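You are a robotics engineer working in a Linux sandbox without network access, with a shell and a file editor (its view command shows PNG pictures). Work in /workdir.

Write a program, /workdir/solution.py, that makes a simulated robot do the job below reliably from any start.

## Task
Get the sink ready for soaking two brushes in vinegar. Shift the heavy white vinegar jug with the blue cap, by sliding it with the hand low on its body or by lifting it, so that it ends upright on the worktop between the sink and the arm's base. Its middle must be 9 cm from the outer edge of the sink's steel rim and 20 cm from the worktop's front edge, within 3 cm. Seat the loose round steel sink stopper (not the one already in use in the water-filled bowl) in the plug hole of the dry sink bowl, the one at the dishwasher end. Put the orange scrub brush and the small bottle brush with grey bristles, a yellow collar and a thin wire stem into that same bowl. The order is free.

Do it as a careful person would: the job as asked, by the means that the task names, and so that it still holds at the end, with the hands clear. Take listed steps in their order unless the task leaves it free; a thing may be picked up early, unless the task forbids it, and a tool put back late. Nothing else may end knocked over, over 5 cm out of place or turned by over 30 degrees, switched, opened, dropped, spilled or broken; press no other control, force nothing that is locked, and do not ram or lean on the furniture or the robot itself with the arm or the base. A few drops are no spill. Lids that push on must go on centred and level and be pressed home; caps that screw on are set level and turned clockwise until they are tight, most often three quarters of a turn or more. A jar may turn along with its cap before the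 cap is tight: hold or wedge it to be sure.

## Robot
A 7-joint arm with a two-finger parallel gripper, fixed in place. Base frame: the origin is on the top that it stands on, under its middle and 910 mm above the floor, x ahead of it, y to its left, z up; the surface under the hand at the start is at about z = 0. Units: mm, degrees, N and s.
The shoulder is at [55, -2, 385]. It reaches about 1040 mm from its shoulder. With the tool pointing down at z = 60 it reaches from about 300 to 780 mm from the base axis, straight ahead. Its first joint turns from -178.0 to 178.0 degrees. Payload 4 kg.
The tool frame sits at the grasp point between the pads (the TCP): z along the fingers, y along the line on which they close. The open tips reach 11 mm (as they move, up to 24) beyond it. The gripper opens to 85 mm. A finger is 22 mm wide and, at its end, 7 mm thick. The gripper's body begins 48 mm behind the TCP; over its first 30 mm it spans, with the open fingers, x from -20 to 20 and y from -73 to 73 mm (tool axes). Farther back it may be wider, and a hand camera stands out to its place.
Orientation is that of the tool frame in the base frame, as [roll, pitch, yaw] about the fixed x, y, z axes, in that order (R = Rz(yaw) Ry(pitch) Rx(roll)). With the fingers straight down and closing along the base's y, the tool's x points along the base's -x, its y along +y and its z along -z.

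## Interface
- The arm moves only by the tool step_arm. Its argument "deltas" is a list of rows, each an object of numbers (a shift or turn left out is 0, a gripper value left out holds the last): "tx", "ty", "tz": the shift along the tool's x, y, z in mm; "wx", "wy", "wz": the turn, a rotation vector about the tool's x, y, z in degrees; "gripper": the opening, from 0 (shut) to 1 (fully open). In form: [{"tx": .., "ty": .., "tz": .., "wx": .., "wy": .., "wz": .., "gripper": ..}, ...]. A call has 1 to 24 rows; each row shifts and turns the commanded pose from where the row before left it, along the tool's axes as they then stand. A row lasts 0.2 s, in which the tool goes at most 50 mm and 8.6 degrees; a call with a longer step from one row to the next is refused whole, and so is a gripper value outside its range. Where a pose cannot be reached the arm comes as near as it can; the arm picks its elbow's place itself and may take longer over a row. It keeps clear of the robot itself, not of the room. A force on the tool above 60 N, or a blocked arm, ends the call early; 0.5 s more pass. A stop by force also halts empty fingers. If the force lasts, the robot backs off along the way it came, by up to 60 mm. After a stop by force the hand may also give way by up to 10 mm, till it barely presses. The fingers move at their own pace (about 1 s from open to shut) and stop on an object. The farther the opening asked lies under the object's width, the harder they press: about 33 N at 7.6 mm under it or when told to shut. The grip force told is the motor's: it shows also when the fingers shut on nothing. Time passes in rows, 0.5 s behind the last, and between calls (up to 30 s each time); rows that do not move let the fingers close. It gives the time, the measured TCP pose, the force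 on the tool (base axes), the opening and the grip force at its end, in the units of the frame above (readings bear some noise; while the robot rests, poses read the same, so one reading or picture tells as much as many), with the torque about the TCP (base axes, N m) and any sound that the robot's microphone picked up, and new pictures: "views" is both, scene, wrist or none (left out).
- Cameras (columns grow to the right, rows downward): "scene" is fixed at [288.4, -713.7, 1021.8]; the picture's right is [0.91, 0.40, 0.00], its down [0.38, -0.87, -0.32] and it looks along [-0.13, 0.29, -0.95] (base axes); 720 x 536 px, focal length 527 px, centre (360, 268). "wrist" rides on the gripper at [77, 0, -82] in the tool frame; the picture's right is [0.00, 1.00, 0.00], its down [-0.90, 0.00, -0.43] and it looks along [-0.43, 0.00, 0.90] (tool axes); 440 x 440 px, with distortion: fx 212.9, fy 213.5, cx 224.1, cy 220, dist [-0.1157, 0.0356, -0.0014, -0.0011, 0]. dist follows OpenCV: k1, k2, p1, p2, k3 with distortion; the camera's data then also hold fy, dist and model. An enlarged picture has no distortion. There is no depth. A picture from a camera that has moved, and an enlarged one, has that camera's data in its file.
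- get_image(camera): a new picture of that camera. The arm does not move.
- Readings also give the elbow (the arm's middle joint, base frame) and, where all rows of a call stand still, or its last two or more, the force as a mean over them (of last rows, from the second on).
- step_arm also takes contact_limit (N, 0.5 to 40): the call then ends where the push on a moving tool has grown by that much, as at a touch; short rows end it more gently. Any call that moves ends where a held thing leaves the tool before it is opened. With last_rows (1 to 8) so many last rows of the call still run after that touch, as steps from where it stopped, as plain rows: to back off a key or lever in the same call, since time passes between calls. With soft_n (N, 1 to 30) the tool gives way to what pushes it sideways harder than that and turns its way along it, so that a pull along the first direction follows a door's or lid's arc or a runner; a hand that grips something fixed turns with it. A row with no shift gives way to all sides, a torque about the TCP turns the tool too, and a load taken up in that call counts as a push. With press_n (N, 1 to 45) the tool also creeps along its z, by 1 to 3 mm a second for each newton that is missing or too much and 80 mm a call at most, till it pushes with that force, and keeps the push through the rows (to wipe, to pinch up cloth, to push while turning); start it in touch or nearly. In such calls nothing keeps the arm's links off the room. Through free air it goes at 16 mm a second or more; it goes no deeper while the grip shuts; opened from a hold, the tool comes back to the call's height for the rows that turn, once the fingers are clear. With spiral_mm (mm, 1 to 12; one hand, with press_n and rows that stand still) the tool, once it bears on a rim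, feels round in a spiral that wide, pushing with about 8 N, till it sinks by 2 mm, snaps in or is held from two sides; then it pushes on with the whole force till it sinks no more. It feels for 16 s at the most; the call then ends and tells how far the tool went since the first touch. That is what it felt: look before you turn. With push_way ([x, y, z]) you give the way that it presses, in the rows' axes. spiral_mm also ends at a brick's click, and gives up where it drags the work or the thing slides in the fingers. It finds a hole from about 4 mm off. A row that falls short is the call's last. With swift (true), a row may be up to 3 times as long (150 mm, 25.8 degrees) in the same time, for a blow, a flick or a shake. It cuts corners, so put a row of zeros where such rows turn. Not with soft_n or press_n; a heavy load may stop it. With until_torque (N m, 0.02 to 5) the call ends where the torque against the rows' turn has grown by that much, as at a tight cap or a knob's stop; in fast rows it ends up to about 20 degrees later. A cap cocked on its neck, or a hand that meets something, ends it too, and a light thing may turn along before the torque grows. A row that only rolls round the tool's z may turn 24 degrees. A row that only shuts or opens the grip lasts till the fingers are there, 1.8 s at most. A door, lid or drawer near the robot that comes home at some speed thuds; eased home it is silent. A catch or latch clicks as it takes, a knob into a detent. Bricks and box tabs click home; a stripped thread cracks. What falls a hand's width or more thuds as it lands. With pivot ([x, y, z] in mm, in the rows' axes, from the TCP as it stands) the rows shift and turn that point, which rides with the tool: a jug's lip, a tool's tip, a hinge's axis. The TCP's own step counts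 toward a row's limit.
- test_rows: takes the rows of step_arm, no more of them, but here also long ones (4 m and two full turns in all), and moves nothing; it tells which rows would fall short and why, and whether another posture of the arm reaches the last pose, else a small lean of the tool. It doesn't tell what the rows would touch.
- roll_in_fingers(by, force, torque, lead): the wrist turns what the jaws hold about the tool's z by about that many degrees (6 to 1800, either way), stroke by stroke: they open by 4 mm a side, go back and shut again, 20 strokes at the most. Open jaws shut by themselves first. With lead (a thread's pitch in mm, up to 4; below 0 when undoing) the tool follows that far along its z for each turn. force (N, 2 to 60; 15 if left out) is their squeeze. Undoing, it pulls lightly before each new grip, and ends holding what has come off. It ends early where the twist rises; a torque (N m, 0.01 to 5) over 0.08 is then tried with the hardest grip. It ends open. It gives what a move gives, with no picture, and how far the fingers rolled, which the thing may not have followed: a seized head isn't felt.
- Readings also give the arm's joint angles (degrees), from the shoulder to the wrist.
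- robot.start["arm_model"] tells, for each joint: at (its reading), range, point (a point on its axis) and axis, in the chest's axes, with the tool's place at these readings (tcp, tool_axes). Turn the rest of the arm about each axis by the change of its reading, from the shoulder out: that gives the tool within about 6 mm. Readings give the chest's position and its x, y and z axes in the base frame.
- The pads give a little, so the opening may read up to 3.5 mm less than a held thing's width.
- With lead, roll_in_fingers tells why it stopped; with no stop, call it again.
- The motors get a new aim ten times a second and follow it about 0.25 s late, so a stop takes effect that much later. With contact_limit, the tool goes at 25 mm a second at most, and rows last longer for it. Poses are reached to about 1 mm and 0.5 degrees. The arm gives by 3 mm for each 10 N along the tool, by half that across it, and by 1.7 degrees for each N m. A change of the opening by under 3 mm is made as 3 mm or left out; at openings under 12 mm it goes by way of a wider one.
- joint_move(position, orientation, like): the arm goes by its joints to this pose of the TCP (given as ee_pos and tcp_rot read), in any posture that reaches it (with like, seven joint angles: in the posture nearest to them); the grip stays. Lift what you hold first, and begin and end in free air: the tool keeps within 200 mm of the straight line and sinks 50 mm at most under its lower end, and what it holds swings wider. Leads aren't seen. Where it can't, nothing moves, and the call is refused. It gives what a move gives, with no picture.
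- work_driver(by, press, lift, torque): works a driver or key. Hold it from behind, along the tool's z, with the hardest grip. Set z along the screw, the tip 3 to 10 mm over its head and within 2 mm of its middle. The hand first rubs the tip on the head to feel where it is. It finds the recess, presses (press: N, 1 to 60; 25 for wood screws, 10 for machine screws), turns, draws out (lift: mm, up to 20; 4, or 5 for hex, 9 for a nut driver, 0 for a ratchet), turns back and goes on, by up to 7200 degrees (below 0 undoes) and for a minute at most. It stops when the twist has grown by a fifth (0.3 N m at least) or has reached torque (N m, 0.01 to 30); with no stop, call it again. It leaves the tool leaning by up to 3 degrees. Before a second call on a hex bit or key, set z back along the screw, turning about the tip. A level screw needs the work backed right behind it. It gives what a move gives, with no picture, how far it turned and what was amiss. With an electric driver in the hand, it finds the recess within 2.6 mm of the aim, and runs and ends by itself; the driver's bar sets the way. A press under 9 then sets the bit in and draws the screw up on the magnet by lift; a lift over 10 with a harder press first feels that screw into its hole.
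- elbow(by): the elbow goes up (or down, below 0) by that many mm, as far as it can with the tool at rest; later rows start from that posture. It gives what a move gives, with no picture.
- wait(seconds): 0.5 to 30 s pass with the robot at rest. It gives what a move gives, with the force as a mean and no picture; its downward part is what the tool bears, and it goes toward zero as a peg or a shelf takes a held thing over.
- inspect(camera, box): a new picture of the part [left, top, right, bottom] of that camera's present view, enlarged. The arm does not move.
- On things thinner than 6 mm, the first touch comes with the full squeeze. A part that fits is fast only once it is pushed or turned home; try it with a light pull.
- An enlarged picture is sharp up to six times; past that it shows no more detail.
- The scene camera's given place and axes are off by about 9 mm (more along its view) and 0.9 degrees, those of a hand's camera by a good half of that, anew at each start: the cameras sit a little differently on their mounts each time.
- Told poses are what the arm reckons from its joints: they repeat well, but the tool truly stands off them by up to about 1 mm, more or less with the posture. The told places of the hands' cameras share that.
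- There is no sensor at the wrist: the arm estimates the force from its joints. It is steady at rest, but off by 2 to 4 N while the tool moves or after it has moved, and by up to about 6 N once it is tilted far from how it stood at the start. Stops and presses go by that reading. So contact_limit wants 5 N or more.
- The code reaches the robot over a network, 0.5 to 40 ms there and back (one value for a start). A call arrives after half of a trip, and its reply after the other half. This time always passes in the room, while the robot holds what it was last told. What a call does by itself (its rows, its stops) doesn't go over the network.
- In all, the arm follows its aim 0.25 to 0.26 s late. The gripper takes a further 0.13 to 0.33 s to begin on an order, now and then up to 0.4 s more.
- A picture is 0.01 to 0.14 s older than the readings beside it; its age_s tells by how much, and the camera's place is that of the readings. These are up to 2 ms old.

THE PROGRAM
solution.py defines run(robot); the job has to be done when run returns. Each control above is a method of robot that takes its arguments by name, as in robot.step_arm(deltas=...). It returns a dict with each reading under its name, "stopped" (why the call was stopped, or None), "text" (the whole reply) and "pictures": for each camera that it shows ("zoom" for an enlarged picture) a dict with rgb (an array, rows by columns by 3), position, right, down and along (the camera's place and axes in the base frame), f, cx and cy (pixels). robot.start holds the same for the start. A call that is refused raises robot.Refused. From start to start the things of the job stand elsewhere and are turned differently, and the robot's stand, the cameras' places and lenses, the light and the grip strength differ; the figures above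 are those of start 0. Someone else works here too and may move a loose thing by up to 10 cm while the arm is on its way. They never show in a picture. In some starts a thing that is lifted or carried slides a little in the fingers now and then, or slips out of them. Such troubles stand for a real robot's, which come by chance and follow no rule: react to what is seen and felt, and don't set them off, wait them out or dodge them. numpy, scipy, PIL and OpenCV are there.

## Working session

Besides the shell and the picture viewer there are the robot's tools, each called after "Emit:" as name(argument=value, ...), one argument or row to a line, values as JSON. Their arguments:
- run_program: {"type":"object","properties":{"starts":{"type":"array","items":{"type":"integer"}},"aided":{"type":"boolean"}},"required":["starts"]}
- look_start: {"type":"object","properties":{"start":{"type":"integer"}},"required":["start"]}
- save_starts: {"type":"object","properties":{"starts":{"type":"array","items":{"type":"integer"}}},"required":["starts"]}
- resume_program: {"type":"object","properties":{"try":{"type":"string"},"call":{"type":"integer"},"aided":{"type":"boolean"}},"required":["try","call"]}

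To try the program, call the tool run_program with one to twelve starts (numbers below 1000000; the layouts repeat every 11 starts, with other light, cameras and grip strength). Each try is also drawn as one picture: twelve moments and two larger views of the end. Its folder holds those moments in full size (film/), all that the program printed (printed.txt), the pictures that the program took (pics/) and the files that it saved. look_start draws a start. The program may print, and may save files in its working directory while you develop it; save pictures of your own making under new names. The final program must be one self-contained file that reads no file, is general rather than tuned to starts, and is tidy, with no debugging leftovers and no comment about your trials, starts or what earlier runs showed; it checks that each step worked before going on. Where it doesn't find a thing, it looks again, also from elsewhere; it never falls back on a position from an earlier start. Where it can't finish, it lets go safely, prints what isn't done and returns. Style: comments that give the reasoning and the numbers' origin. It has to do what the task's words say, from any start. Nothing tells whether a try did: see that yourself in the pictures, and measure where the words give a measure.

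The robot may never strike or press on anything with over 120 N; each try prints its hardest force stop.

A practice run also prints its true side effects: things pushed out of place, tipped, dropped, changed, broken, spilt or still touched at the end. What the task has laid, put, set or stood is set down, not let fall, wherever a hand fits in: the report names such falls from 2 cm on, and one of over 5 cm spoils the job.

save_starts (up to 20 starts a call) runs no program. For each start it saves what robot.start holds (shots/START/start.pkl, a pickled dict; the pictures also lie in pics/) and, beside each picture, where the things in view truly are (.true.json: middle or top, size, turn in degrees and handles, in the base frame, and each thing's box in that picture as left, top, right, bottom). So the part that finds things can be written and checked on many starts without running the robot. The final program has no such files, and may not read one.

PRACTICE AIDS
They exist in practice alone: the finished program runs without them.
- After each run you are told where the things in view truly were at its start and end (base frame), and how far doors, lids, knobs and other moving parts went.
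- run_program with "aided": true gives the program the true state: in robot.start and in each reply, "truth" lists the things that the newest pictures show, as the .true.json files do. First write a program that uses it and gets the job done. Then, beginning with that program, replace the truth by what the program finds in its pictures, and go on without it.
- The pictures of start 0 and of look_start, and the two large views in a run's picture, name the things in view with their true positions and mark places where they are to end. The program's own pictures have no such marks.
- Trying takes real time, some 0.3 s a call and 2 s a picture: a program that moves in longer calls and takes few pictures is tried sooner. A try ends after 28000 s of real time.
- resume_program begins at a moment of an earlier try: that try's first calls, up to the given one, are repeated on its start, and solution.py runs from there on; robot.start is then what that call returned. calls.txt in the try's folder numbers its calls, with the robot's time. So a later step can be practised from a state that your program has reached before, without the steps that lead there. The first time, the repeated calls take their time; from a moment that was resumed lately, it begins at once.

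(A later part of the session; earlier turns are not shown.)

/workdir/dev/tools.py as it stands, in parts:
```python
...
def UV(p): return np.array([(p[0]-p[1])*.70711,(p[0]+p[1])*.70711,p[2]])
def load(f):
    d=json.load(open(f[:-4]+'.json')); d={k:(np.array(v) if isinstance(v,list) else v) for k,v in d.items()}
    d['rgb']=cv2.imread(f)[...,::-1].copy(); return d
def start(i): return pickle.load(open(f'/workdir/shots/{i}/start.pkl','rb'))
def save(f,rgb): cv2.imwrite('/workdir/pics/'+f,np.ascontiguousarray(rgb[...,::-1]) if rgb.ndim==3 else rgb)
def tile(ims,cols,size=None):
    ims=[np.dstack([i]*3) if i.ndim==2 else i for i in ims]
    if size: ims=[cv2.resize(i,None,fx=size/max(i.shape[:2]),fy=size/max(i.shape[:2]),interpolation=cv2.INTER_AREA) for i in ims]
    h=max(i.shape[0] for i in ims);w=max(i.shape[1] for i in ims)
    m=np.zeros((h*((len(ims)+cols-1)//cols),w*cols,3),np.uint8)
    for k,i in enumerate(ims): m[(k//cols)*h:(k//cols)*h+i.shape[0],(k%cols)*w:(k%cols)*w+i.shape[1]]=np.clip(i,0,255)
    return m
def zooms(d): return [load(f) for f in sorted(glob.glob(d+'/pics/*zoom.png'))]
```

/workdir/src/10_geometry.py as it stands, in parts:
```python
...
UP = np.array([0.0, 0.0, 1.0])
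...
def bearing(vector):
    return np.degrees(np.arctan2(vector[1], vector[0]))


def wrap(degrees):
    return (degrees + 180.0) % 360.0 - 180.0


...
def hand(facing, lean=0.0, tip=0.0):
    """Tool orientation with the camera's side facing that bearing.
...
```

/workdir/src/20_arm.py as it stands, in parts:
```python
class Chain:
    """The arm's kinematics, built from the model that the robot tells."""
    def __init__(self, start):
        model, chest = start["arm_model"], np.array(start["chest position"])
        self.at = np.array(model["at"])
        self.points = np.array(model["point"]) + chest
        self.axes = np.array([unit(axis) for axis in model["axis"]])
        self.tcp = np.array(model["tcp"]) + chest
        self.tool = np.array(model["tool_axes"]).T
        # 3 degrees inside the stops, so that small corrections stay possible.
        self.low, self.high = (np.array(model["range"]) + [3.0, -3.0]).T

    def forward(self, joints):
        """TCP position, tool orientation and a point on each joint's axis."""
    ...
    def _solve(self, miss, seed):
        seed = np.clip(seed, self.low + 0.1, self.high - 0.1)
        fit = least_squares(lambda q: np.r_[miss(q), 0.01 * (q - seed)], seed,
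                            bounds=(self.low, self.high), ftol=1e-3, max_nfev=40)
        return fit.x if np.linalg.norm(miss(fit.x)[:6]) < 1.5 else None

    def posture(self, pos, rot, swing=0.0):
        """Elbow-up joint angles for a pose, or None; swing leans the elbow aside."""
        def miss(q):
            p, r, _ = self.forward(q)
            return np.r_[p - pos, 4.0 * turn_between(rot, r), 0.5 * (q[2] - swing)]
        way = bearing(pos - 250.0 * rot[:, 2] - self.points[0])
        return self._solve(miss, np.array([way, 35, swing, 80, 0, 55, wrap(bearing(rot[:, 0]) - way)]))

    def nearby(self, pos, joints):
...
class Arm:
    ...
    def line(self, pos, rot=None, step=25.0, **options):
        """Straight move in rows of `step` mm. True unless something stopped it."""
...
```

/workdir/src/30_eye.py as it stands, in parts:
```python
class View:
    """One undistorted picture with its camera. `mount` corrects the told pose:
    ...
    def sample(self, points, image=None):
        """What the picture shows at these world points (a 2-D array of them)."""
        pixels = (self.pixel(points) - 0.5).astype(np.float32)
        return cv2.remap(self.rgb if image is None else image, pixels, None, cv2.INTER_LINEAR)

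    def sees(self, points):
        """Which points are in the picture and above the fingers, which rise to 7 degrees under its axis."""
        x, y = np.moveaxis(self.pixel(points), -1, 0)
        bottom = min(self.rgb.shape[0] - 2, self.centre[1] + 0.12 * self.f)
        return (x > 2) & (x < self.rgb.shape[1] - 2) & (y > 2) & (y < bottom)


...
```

View /workdir/pics/m1.png

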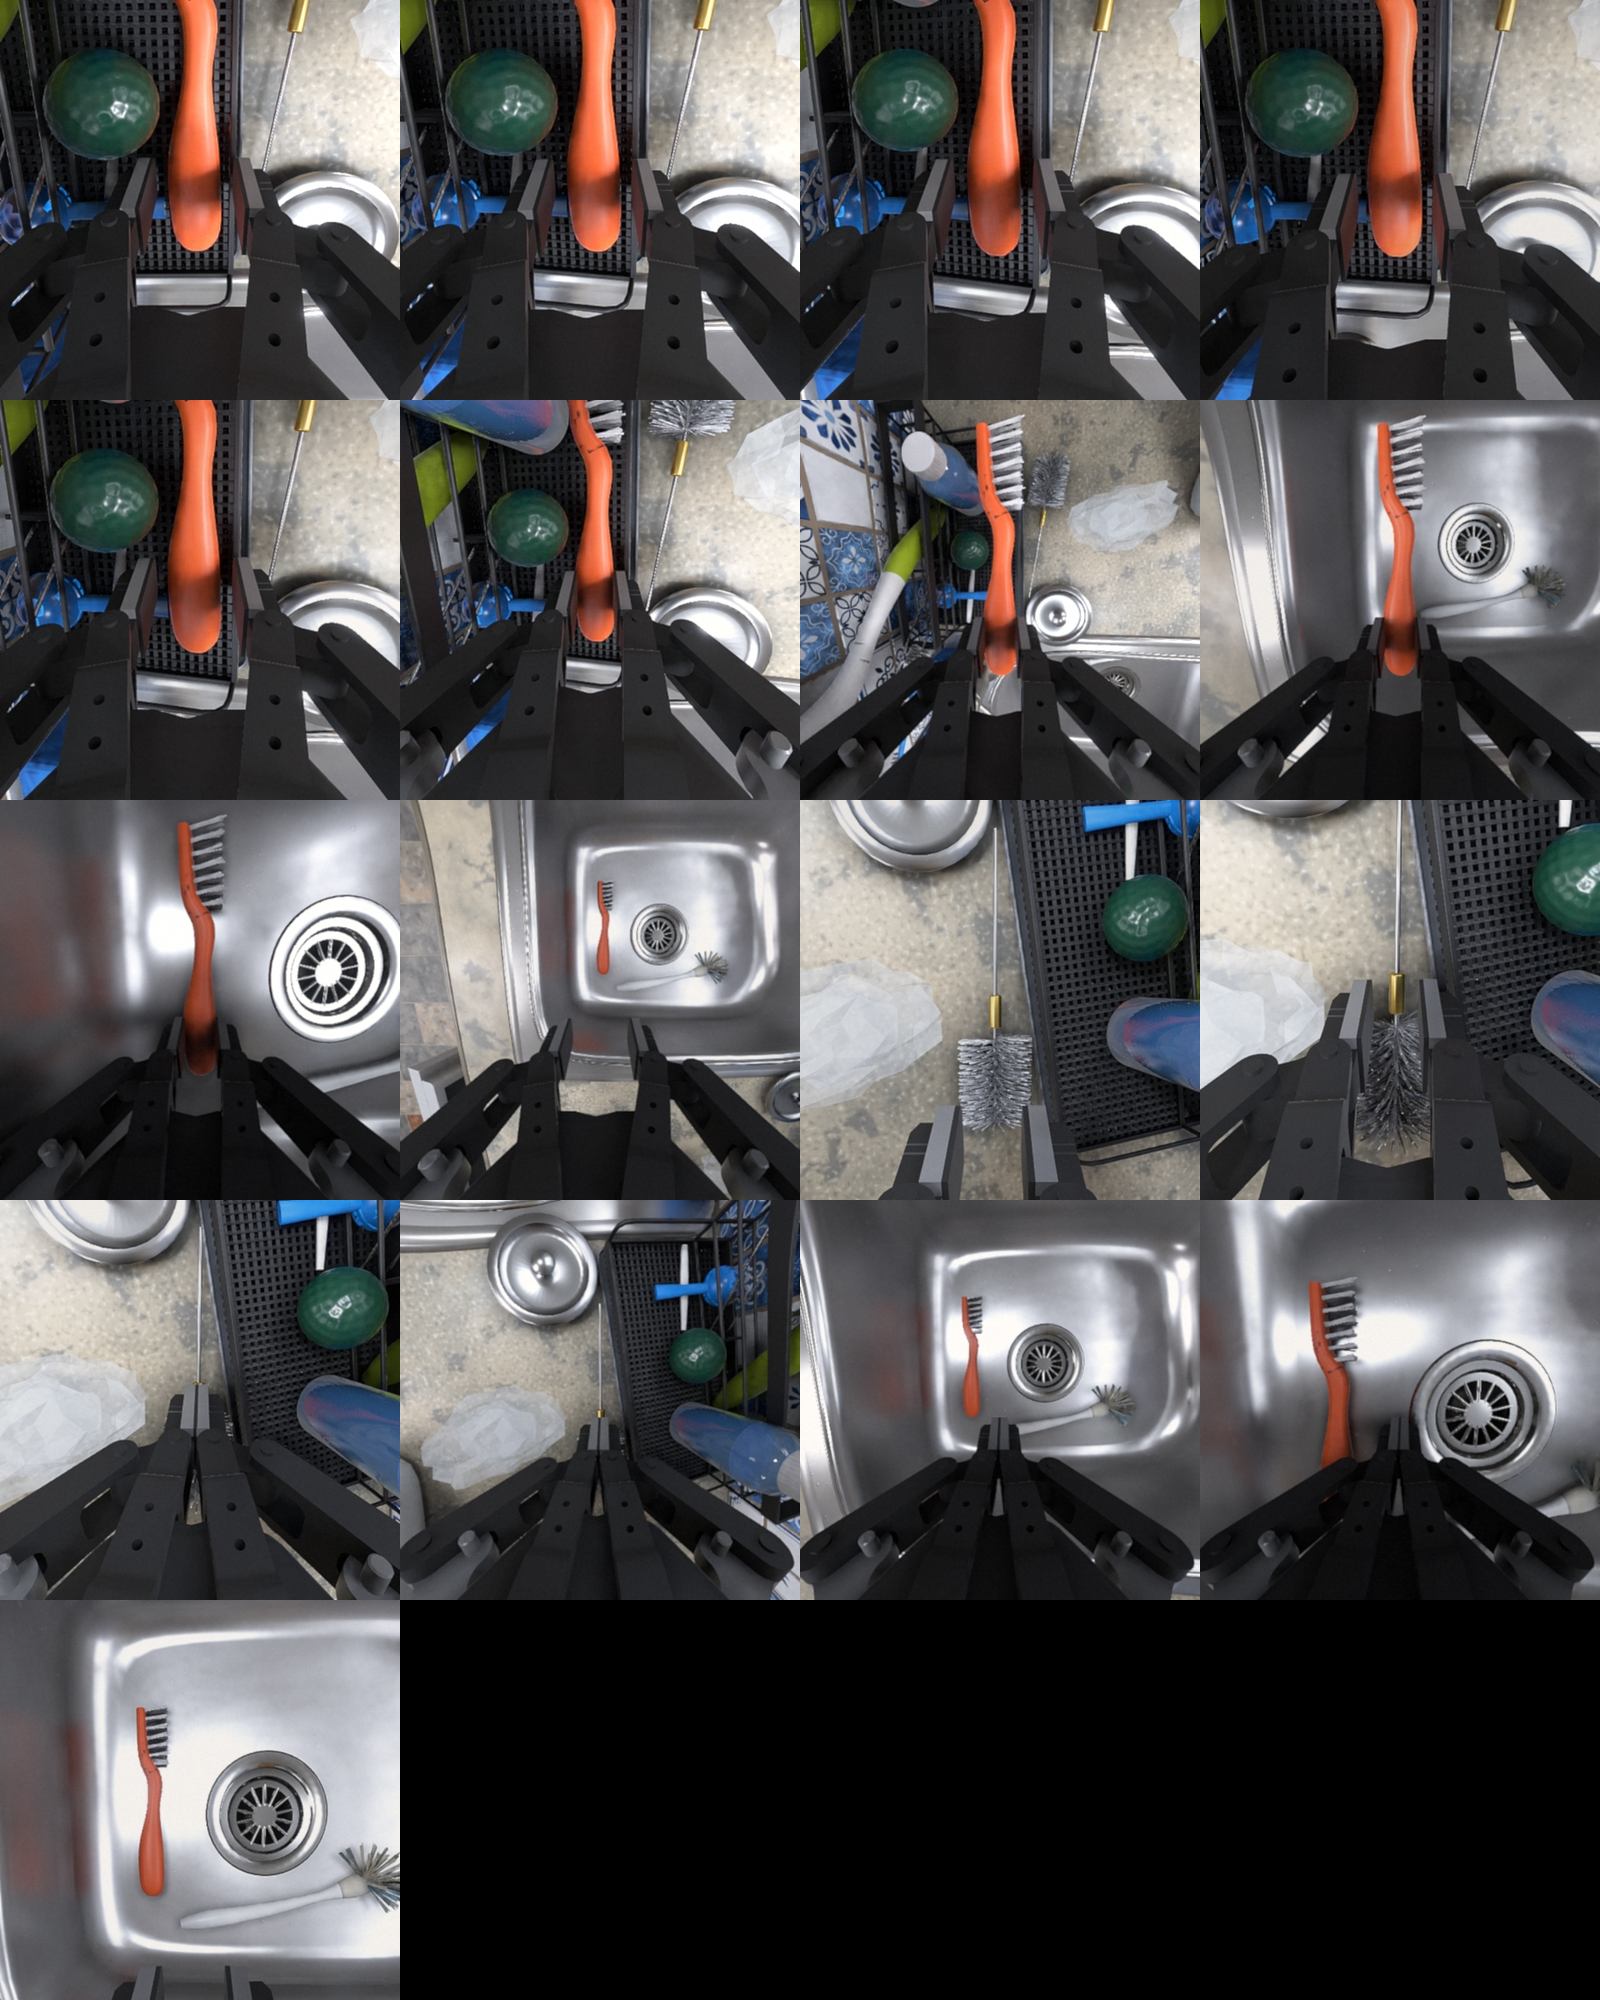

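```bash
cd /workdir/dev; cat > t9.py <<'EOF'
from tools import *
M=pickle.load(open('mounts.pkl','rb'))
# carve: voxels that look lime green or white in all views that see them
Vs=[View(p,m) for d,m in M.items() for k,p in enumerate(zooms(d)) if k in (0,6,7,8,9,12)]
U,Vv=np.meshgrid(np.arange(380,580,2.),np.arange(-500,-400,2.),indexing='ij')
for z in range(50,170,15):
    G=np.stack([(U+Vv)*.70711,(Vv-U)*.70711,U*0+z],-1); n=0;h=0
    for v in Vs:
        c=v.sample(G).astype(float)+4; s=v.sees(G); r,g,b=np.moveaxis(c,-1,0)
        h=h+s*((g>2*b)&(g>0.95*r)); n=n+s
    f=h/np.maximum(n,6); m=f>0.8*f.max()
    print(z,f.max().round(2),U[m].min(),U[m].max(),Vv[m].min(),Vv[m].max())
EOF
python3 t9.py
```

```text
50 1.0 408.0 454.0 -500.0 -462.0
65 1.0 408.0 454.0 -500.0 -456.0
80 1.0 408.0 460.0 -492.0 -452.0
95 1.0 418.0 462.0 -486.0 -456.0
110 1.0 420.0 462.0 -480.0 -450.0
125 1.0 424.0 460.0 -468.0 -446.0
140 1.0 428.0 456.0 -456.0 -442.0
155 0.89 424.0 454.0 -452.0 -436.0
```

```bash
cd /workdir/dev; cat > t9.py <<'EOF'
from tools import *
M=pickle.load(open('mounts.pkl','rb'))
d='/workdir/runs/012_start0'; V=[View(p,M[d]) for p in zooms(d)]
F=sorted(glob.glob('/workdir/runs/013_start3/pics/*.png'))[2:]
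p=load(F[6]); Km=np.array([[p['f'],0,p['cx']],[0,p.get('fy',p['f']),p['cy']],[0,0,1]])
p['rgb']=cv2.undistort(p['rgb'],Km,np.array(p['dist'])); W=View(p)
L=[V[0],V[6],V[12],W]
# planes of constant v: where do the four views agree?
ims=[]
for v in (-470,-455):
    U,Z=np.meshgrid(np.arange(360,600,.8),np.arange(280,20,-.8))
    G=np.stack([(U+v)*.70711,(v-U)*.70711,Z],-1)
    for w in L:
        im=w.sample(G).copy()
        for u in range(400,600,50): cv2.line(im,(int((u-360)/.8),0),(int((u-360)/.8),400),(255,0,0),1)
        for z in range(50,280,50): cv2.line(im,(0,int((280-z)/.8)),(400,int((280-z)/.8)),(255,0,0),1)
        ims.append(im)
save('m1.png',tile(ims,4))
EOF
python3 t9.py
```

```text
(no output)
```

View /workdir/pics/m1.png

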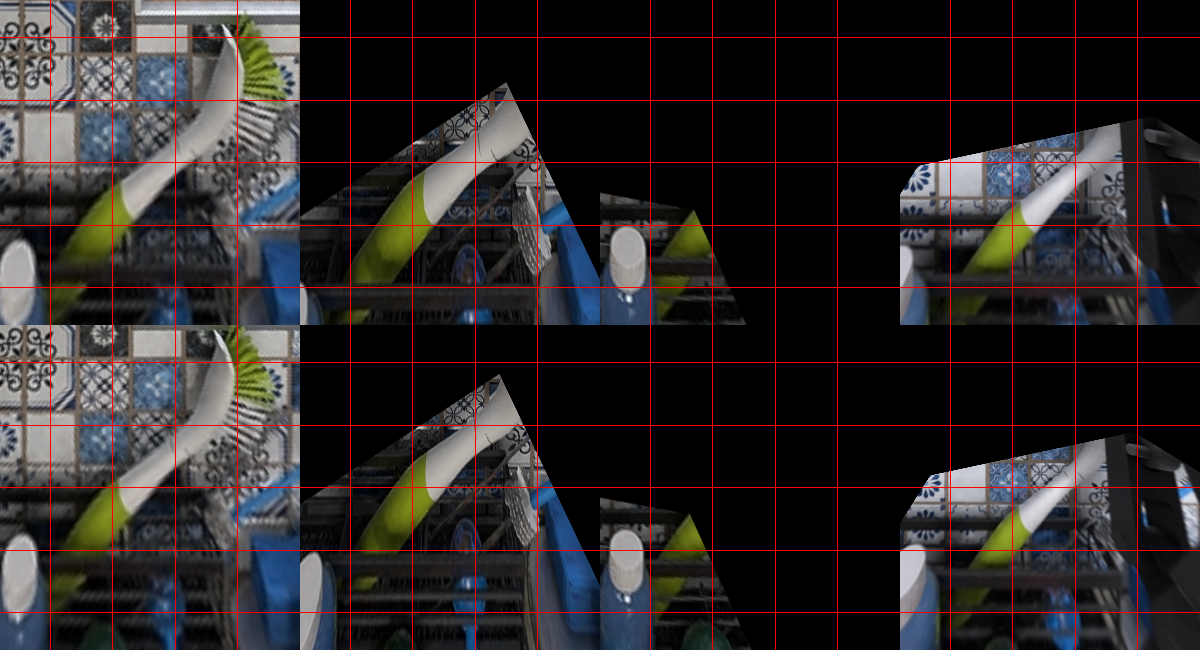

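```bash
cd /workdir; python3 - <<'EOF'
s=open('src/20_arm.py').read()
s=s.replace('''        # 3 degrees inside the stops''','''        # Shoulder to wrist, with the elbow still bent by some 25 degrees.
        self.stretch = 0.975 * np.linalg.norm(np.diff(self.points[[1, 3, 5]], axis=0), axis=1).sum()
        self.hand_length = np.linalg.norm(self.tcp - self.points[5])
        # 3 degrees inside the stops''')
s=s.replace('''        way = bearing(pos - 250.0 * rot[:, 2] - self.points[0])
        return self._solve(miss, np.array([way, 35, swing, 80, 0, 55, wrap(bearing(rot[:, 0]) - way)]))
''','''        wrist = pos - self.hand_length * rot[:, 2]
        way = bearing(wrist - self.points[0])
        if np.linalg.norm(wrist - self.points[0] * [1, 1, 0] - self.points[1] * UP) > self.stretch:
            return None
        return self._solve(miss, np.array([way, 35, swing, 80, 0, 55, wrap(bearing(rot[:, 0]) - way)]))
''')
open('src/20_arm.py','w').write(s)
EOF
cd dev; cat > t10.py <<'EOF'
from tools import *
for i in (0,3):
    c=Chain(start(i)); print(c.points,c.stretch,c.hand_length, c.low,c.high)
    for lean in (12,15,18,22,26):
        R=hand(-57,lean); p=np.array([416,-650,-159.])-23*R[:,2]; t=time.time()
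        for sw in (0,20):
            q=c.posture(p,R,sw); print(lean,sw,q, None if q is None else UV(c.forward(q)[2][3]),round(time.time()-t,3))
    break
print([ (k,np.round(start(k)['chest position'])) for k in range(0,12,2)])
EOF
python3 t10.py
```

```text
[[  60.    -0.2  256.4]
 [  54.9   -1.8  384.7]
 [ 104.5 -183.4  478.9]
 [ 159.6 -366.2  567.5]
 [ -48.4 -352.2  572.2]
 [-153.8 -343.4  577.4]
 [-153.6 -343.4  410. ]] 716.9118931080375 309.50016155084637 [-172. -123. -172.    5. -172. -114. -172.] [172. 123. 172. 142. 172. 114. 172.]
12 0 [-61.8  94.2   0.   32.4  -1.5  41.4   5.9] [442.7 -84.4 353.7] 0.159
12 20 [-56.8  94.5  20.   33.  -28.5  43.2  15.5] [451.9 -48.9 349.4] 0.28
15 0 [-62.   91.8  -0.   40.   -2.3  33.3   6.8] [443.3 -85.5 371.5] 0.142
15 20 [-55.8  92.3  20.   40.5 -33.2  35.9  20.6] [454.5 -41.9 365.7] 0.29
18 0 [-62.1  90.1  -0.   46.1  -3.6  25.9   8.1] [443.2 -86.5 384. ] 0.142
18 20 [-55.   90.8  20.   46.7 -39.5  29.5  27.2] [455.9 -36.4 377. ] 0.284
22 0 [-62.3  88.6  -0.   52.8  -6.8  16.8  11.5] [442.7 -87.7 395. ] 0.133
22 20 [-54.2  89.4  20.   53.4 -52.3  22.3  39.9] [457.1 -30.4 386.7] 0.298
26 0 [-62.5  87.8  -0.1  58.4 -16.6   8.3  21.4] [442.1 -89.1 400.8] 0.113
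26 20 [-53.5  88.8  19.9  58.9 -73.   17.3  60.6] [457.9 -25.5 391.5] 0.289
[(0, array([ -0.,  -0., 385.])), (2, array([  0.,   0., 385.])), (4, array([ -0.,   0., 385.])), (6, array([ -0.,  -0., 385.])), (8, array([  0.,   0., 385.])), (10, array([  0.,   0., 385.]))]
```

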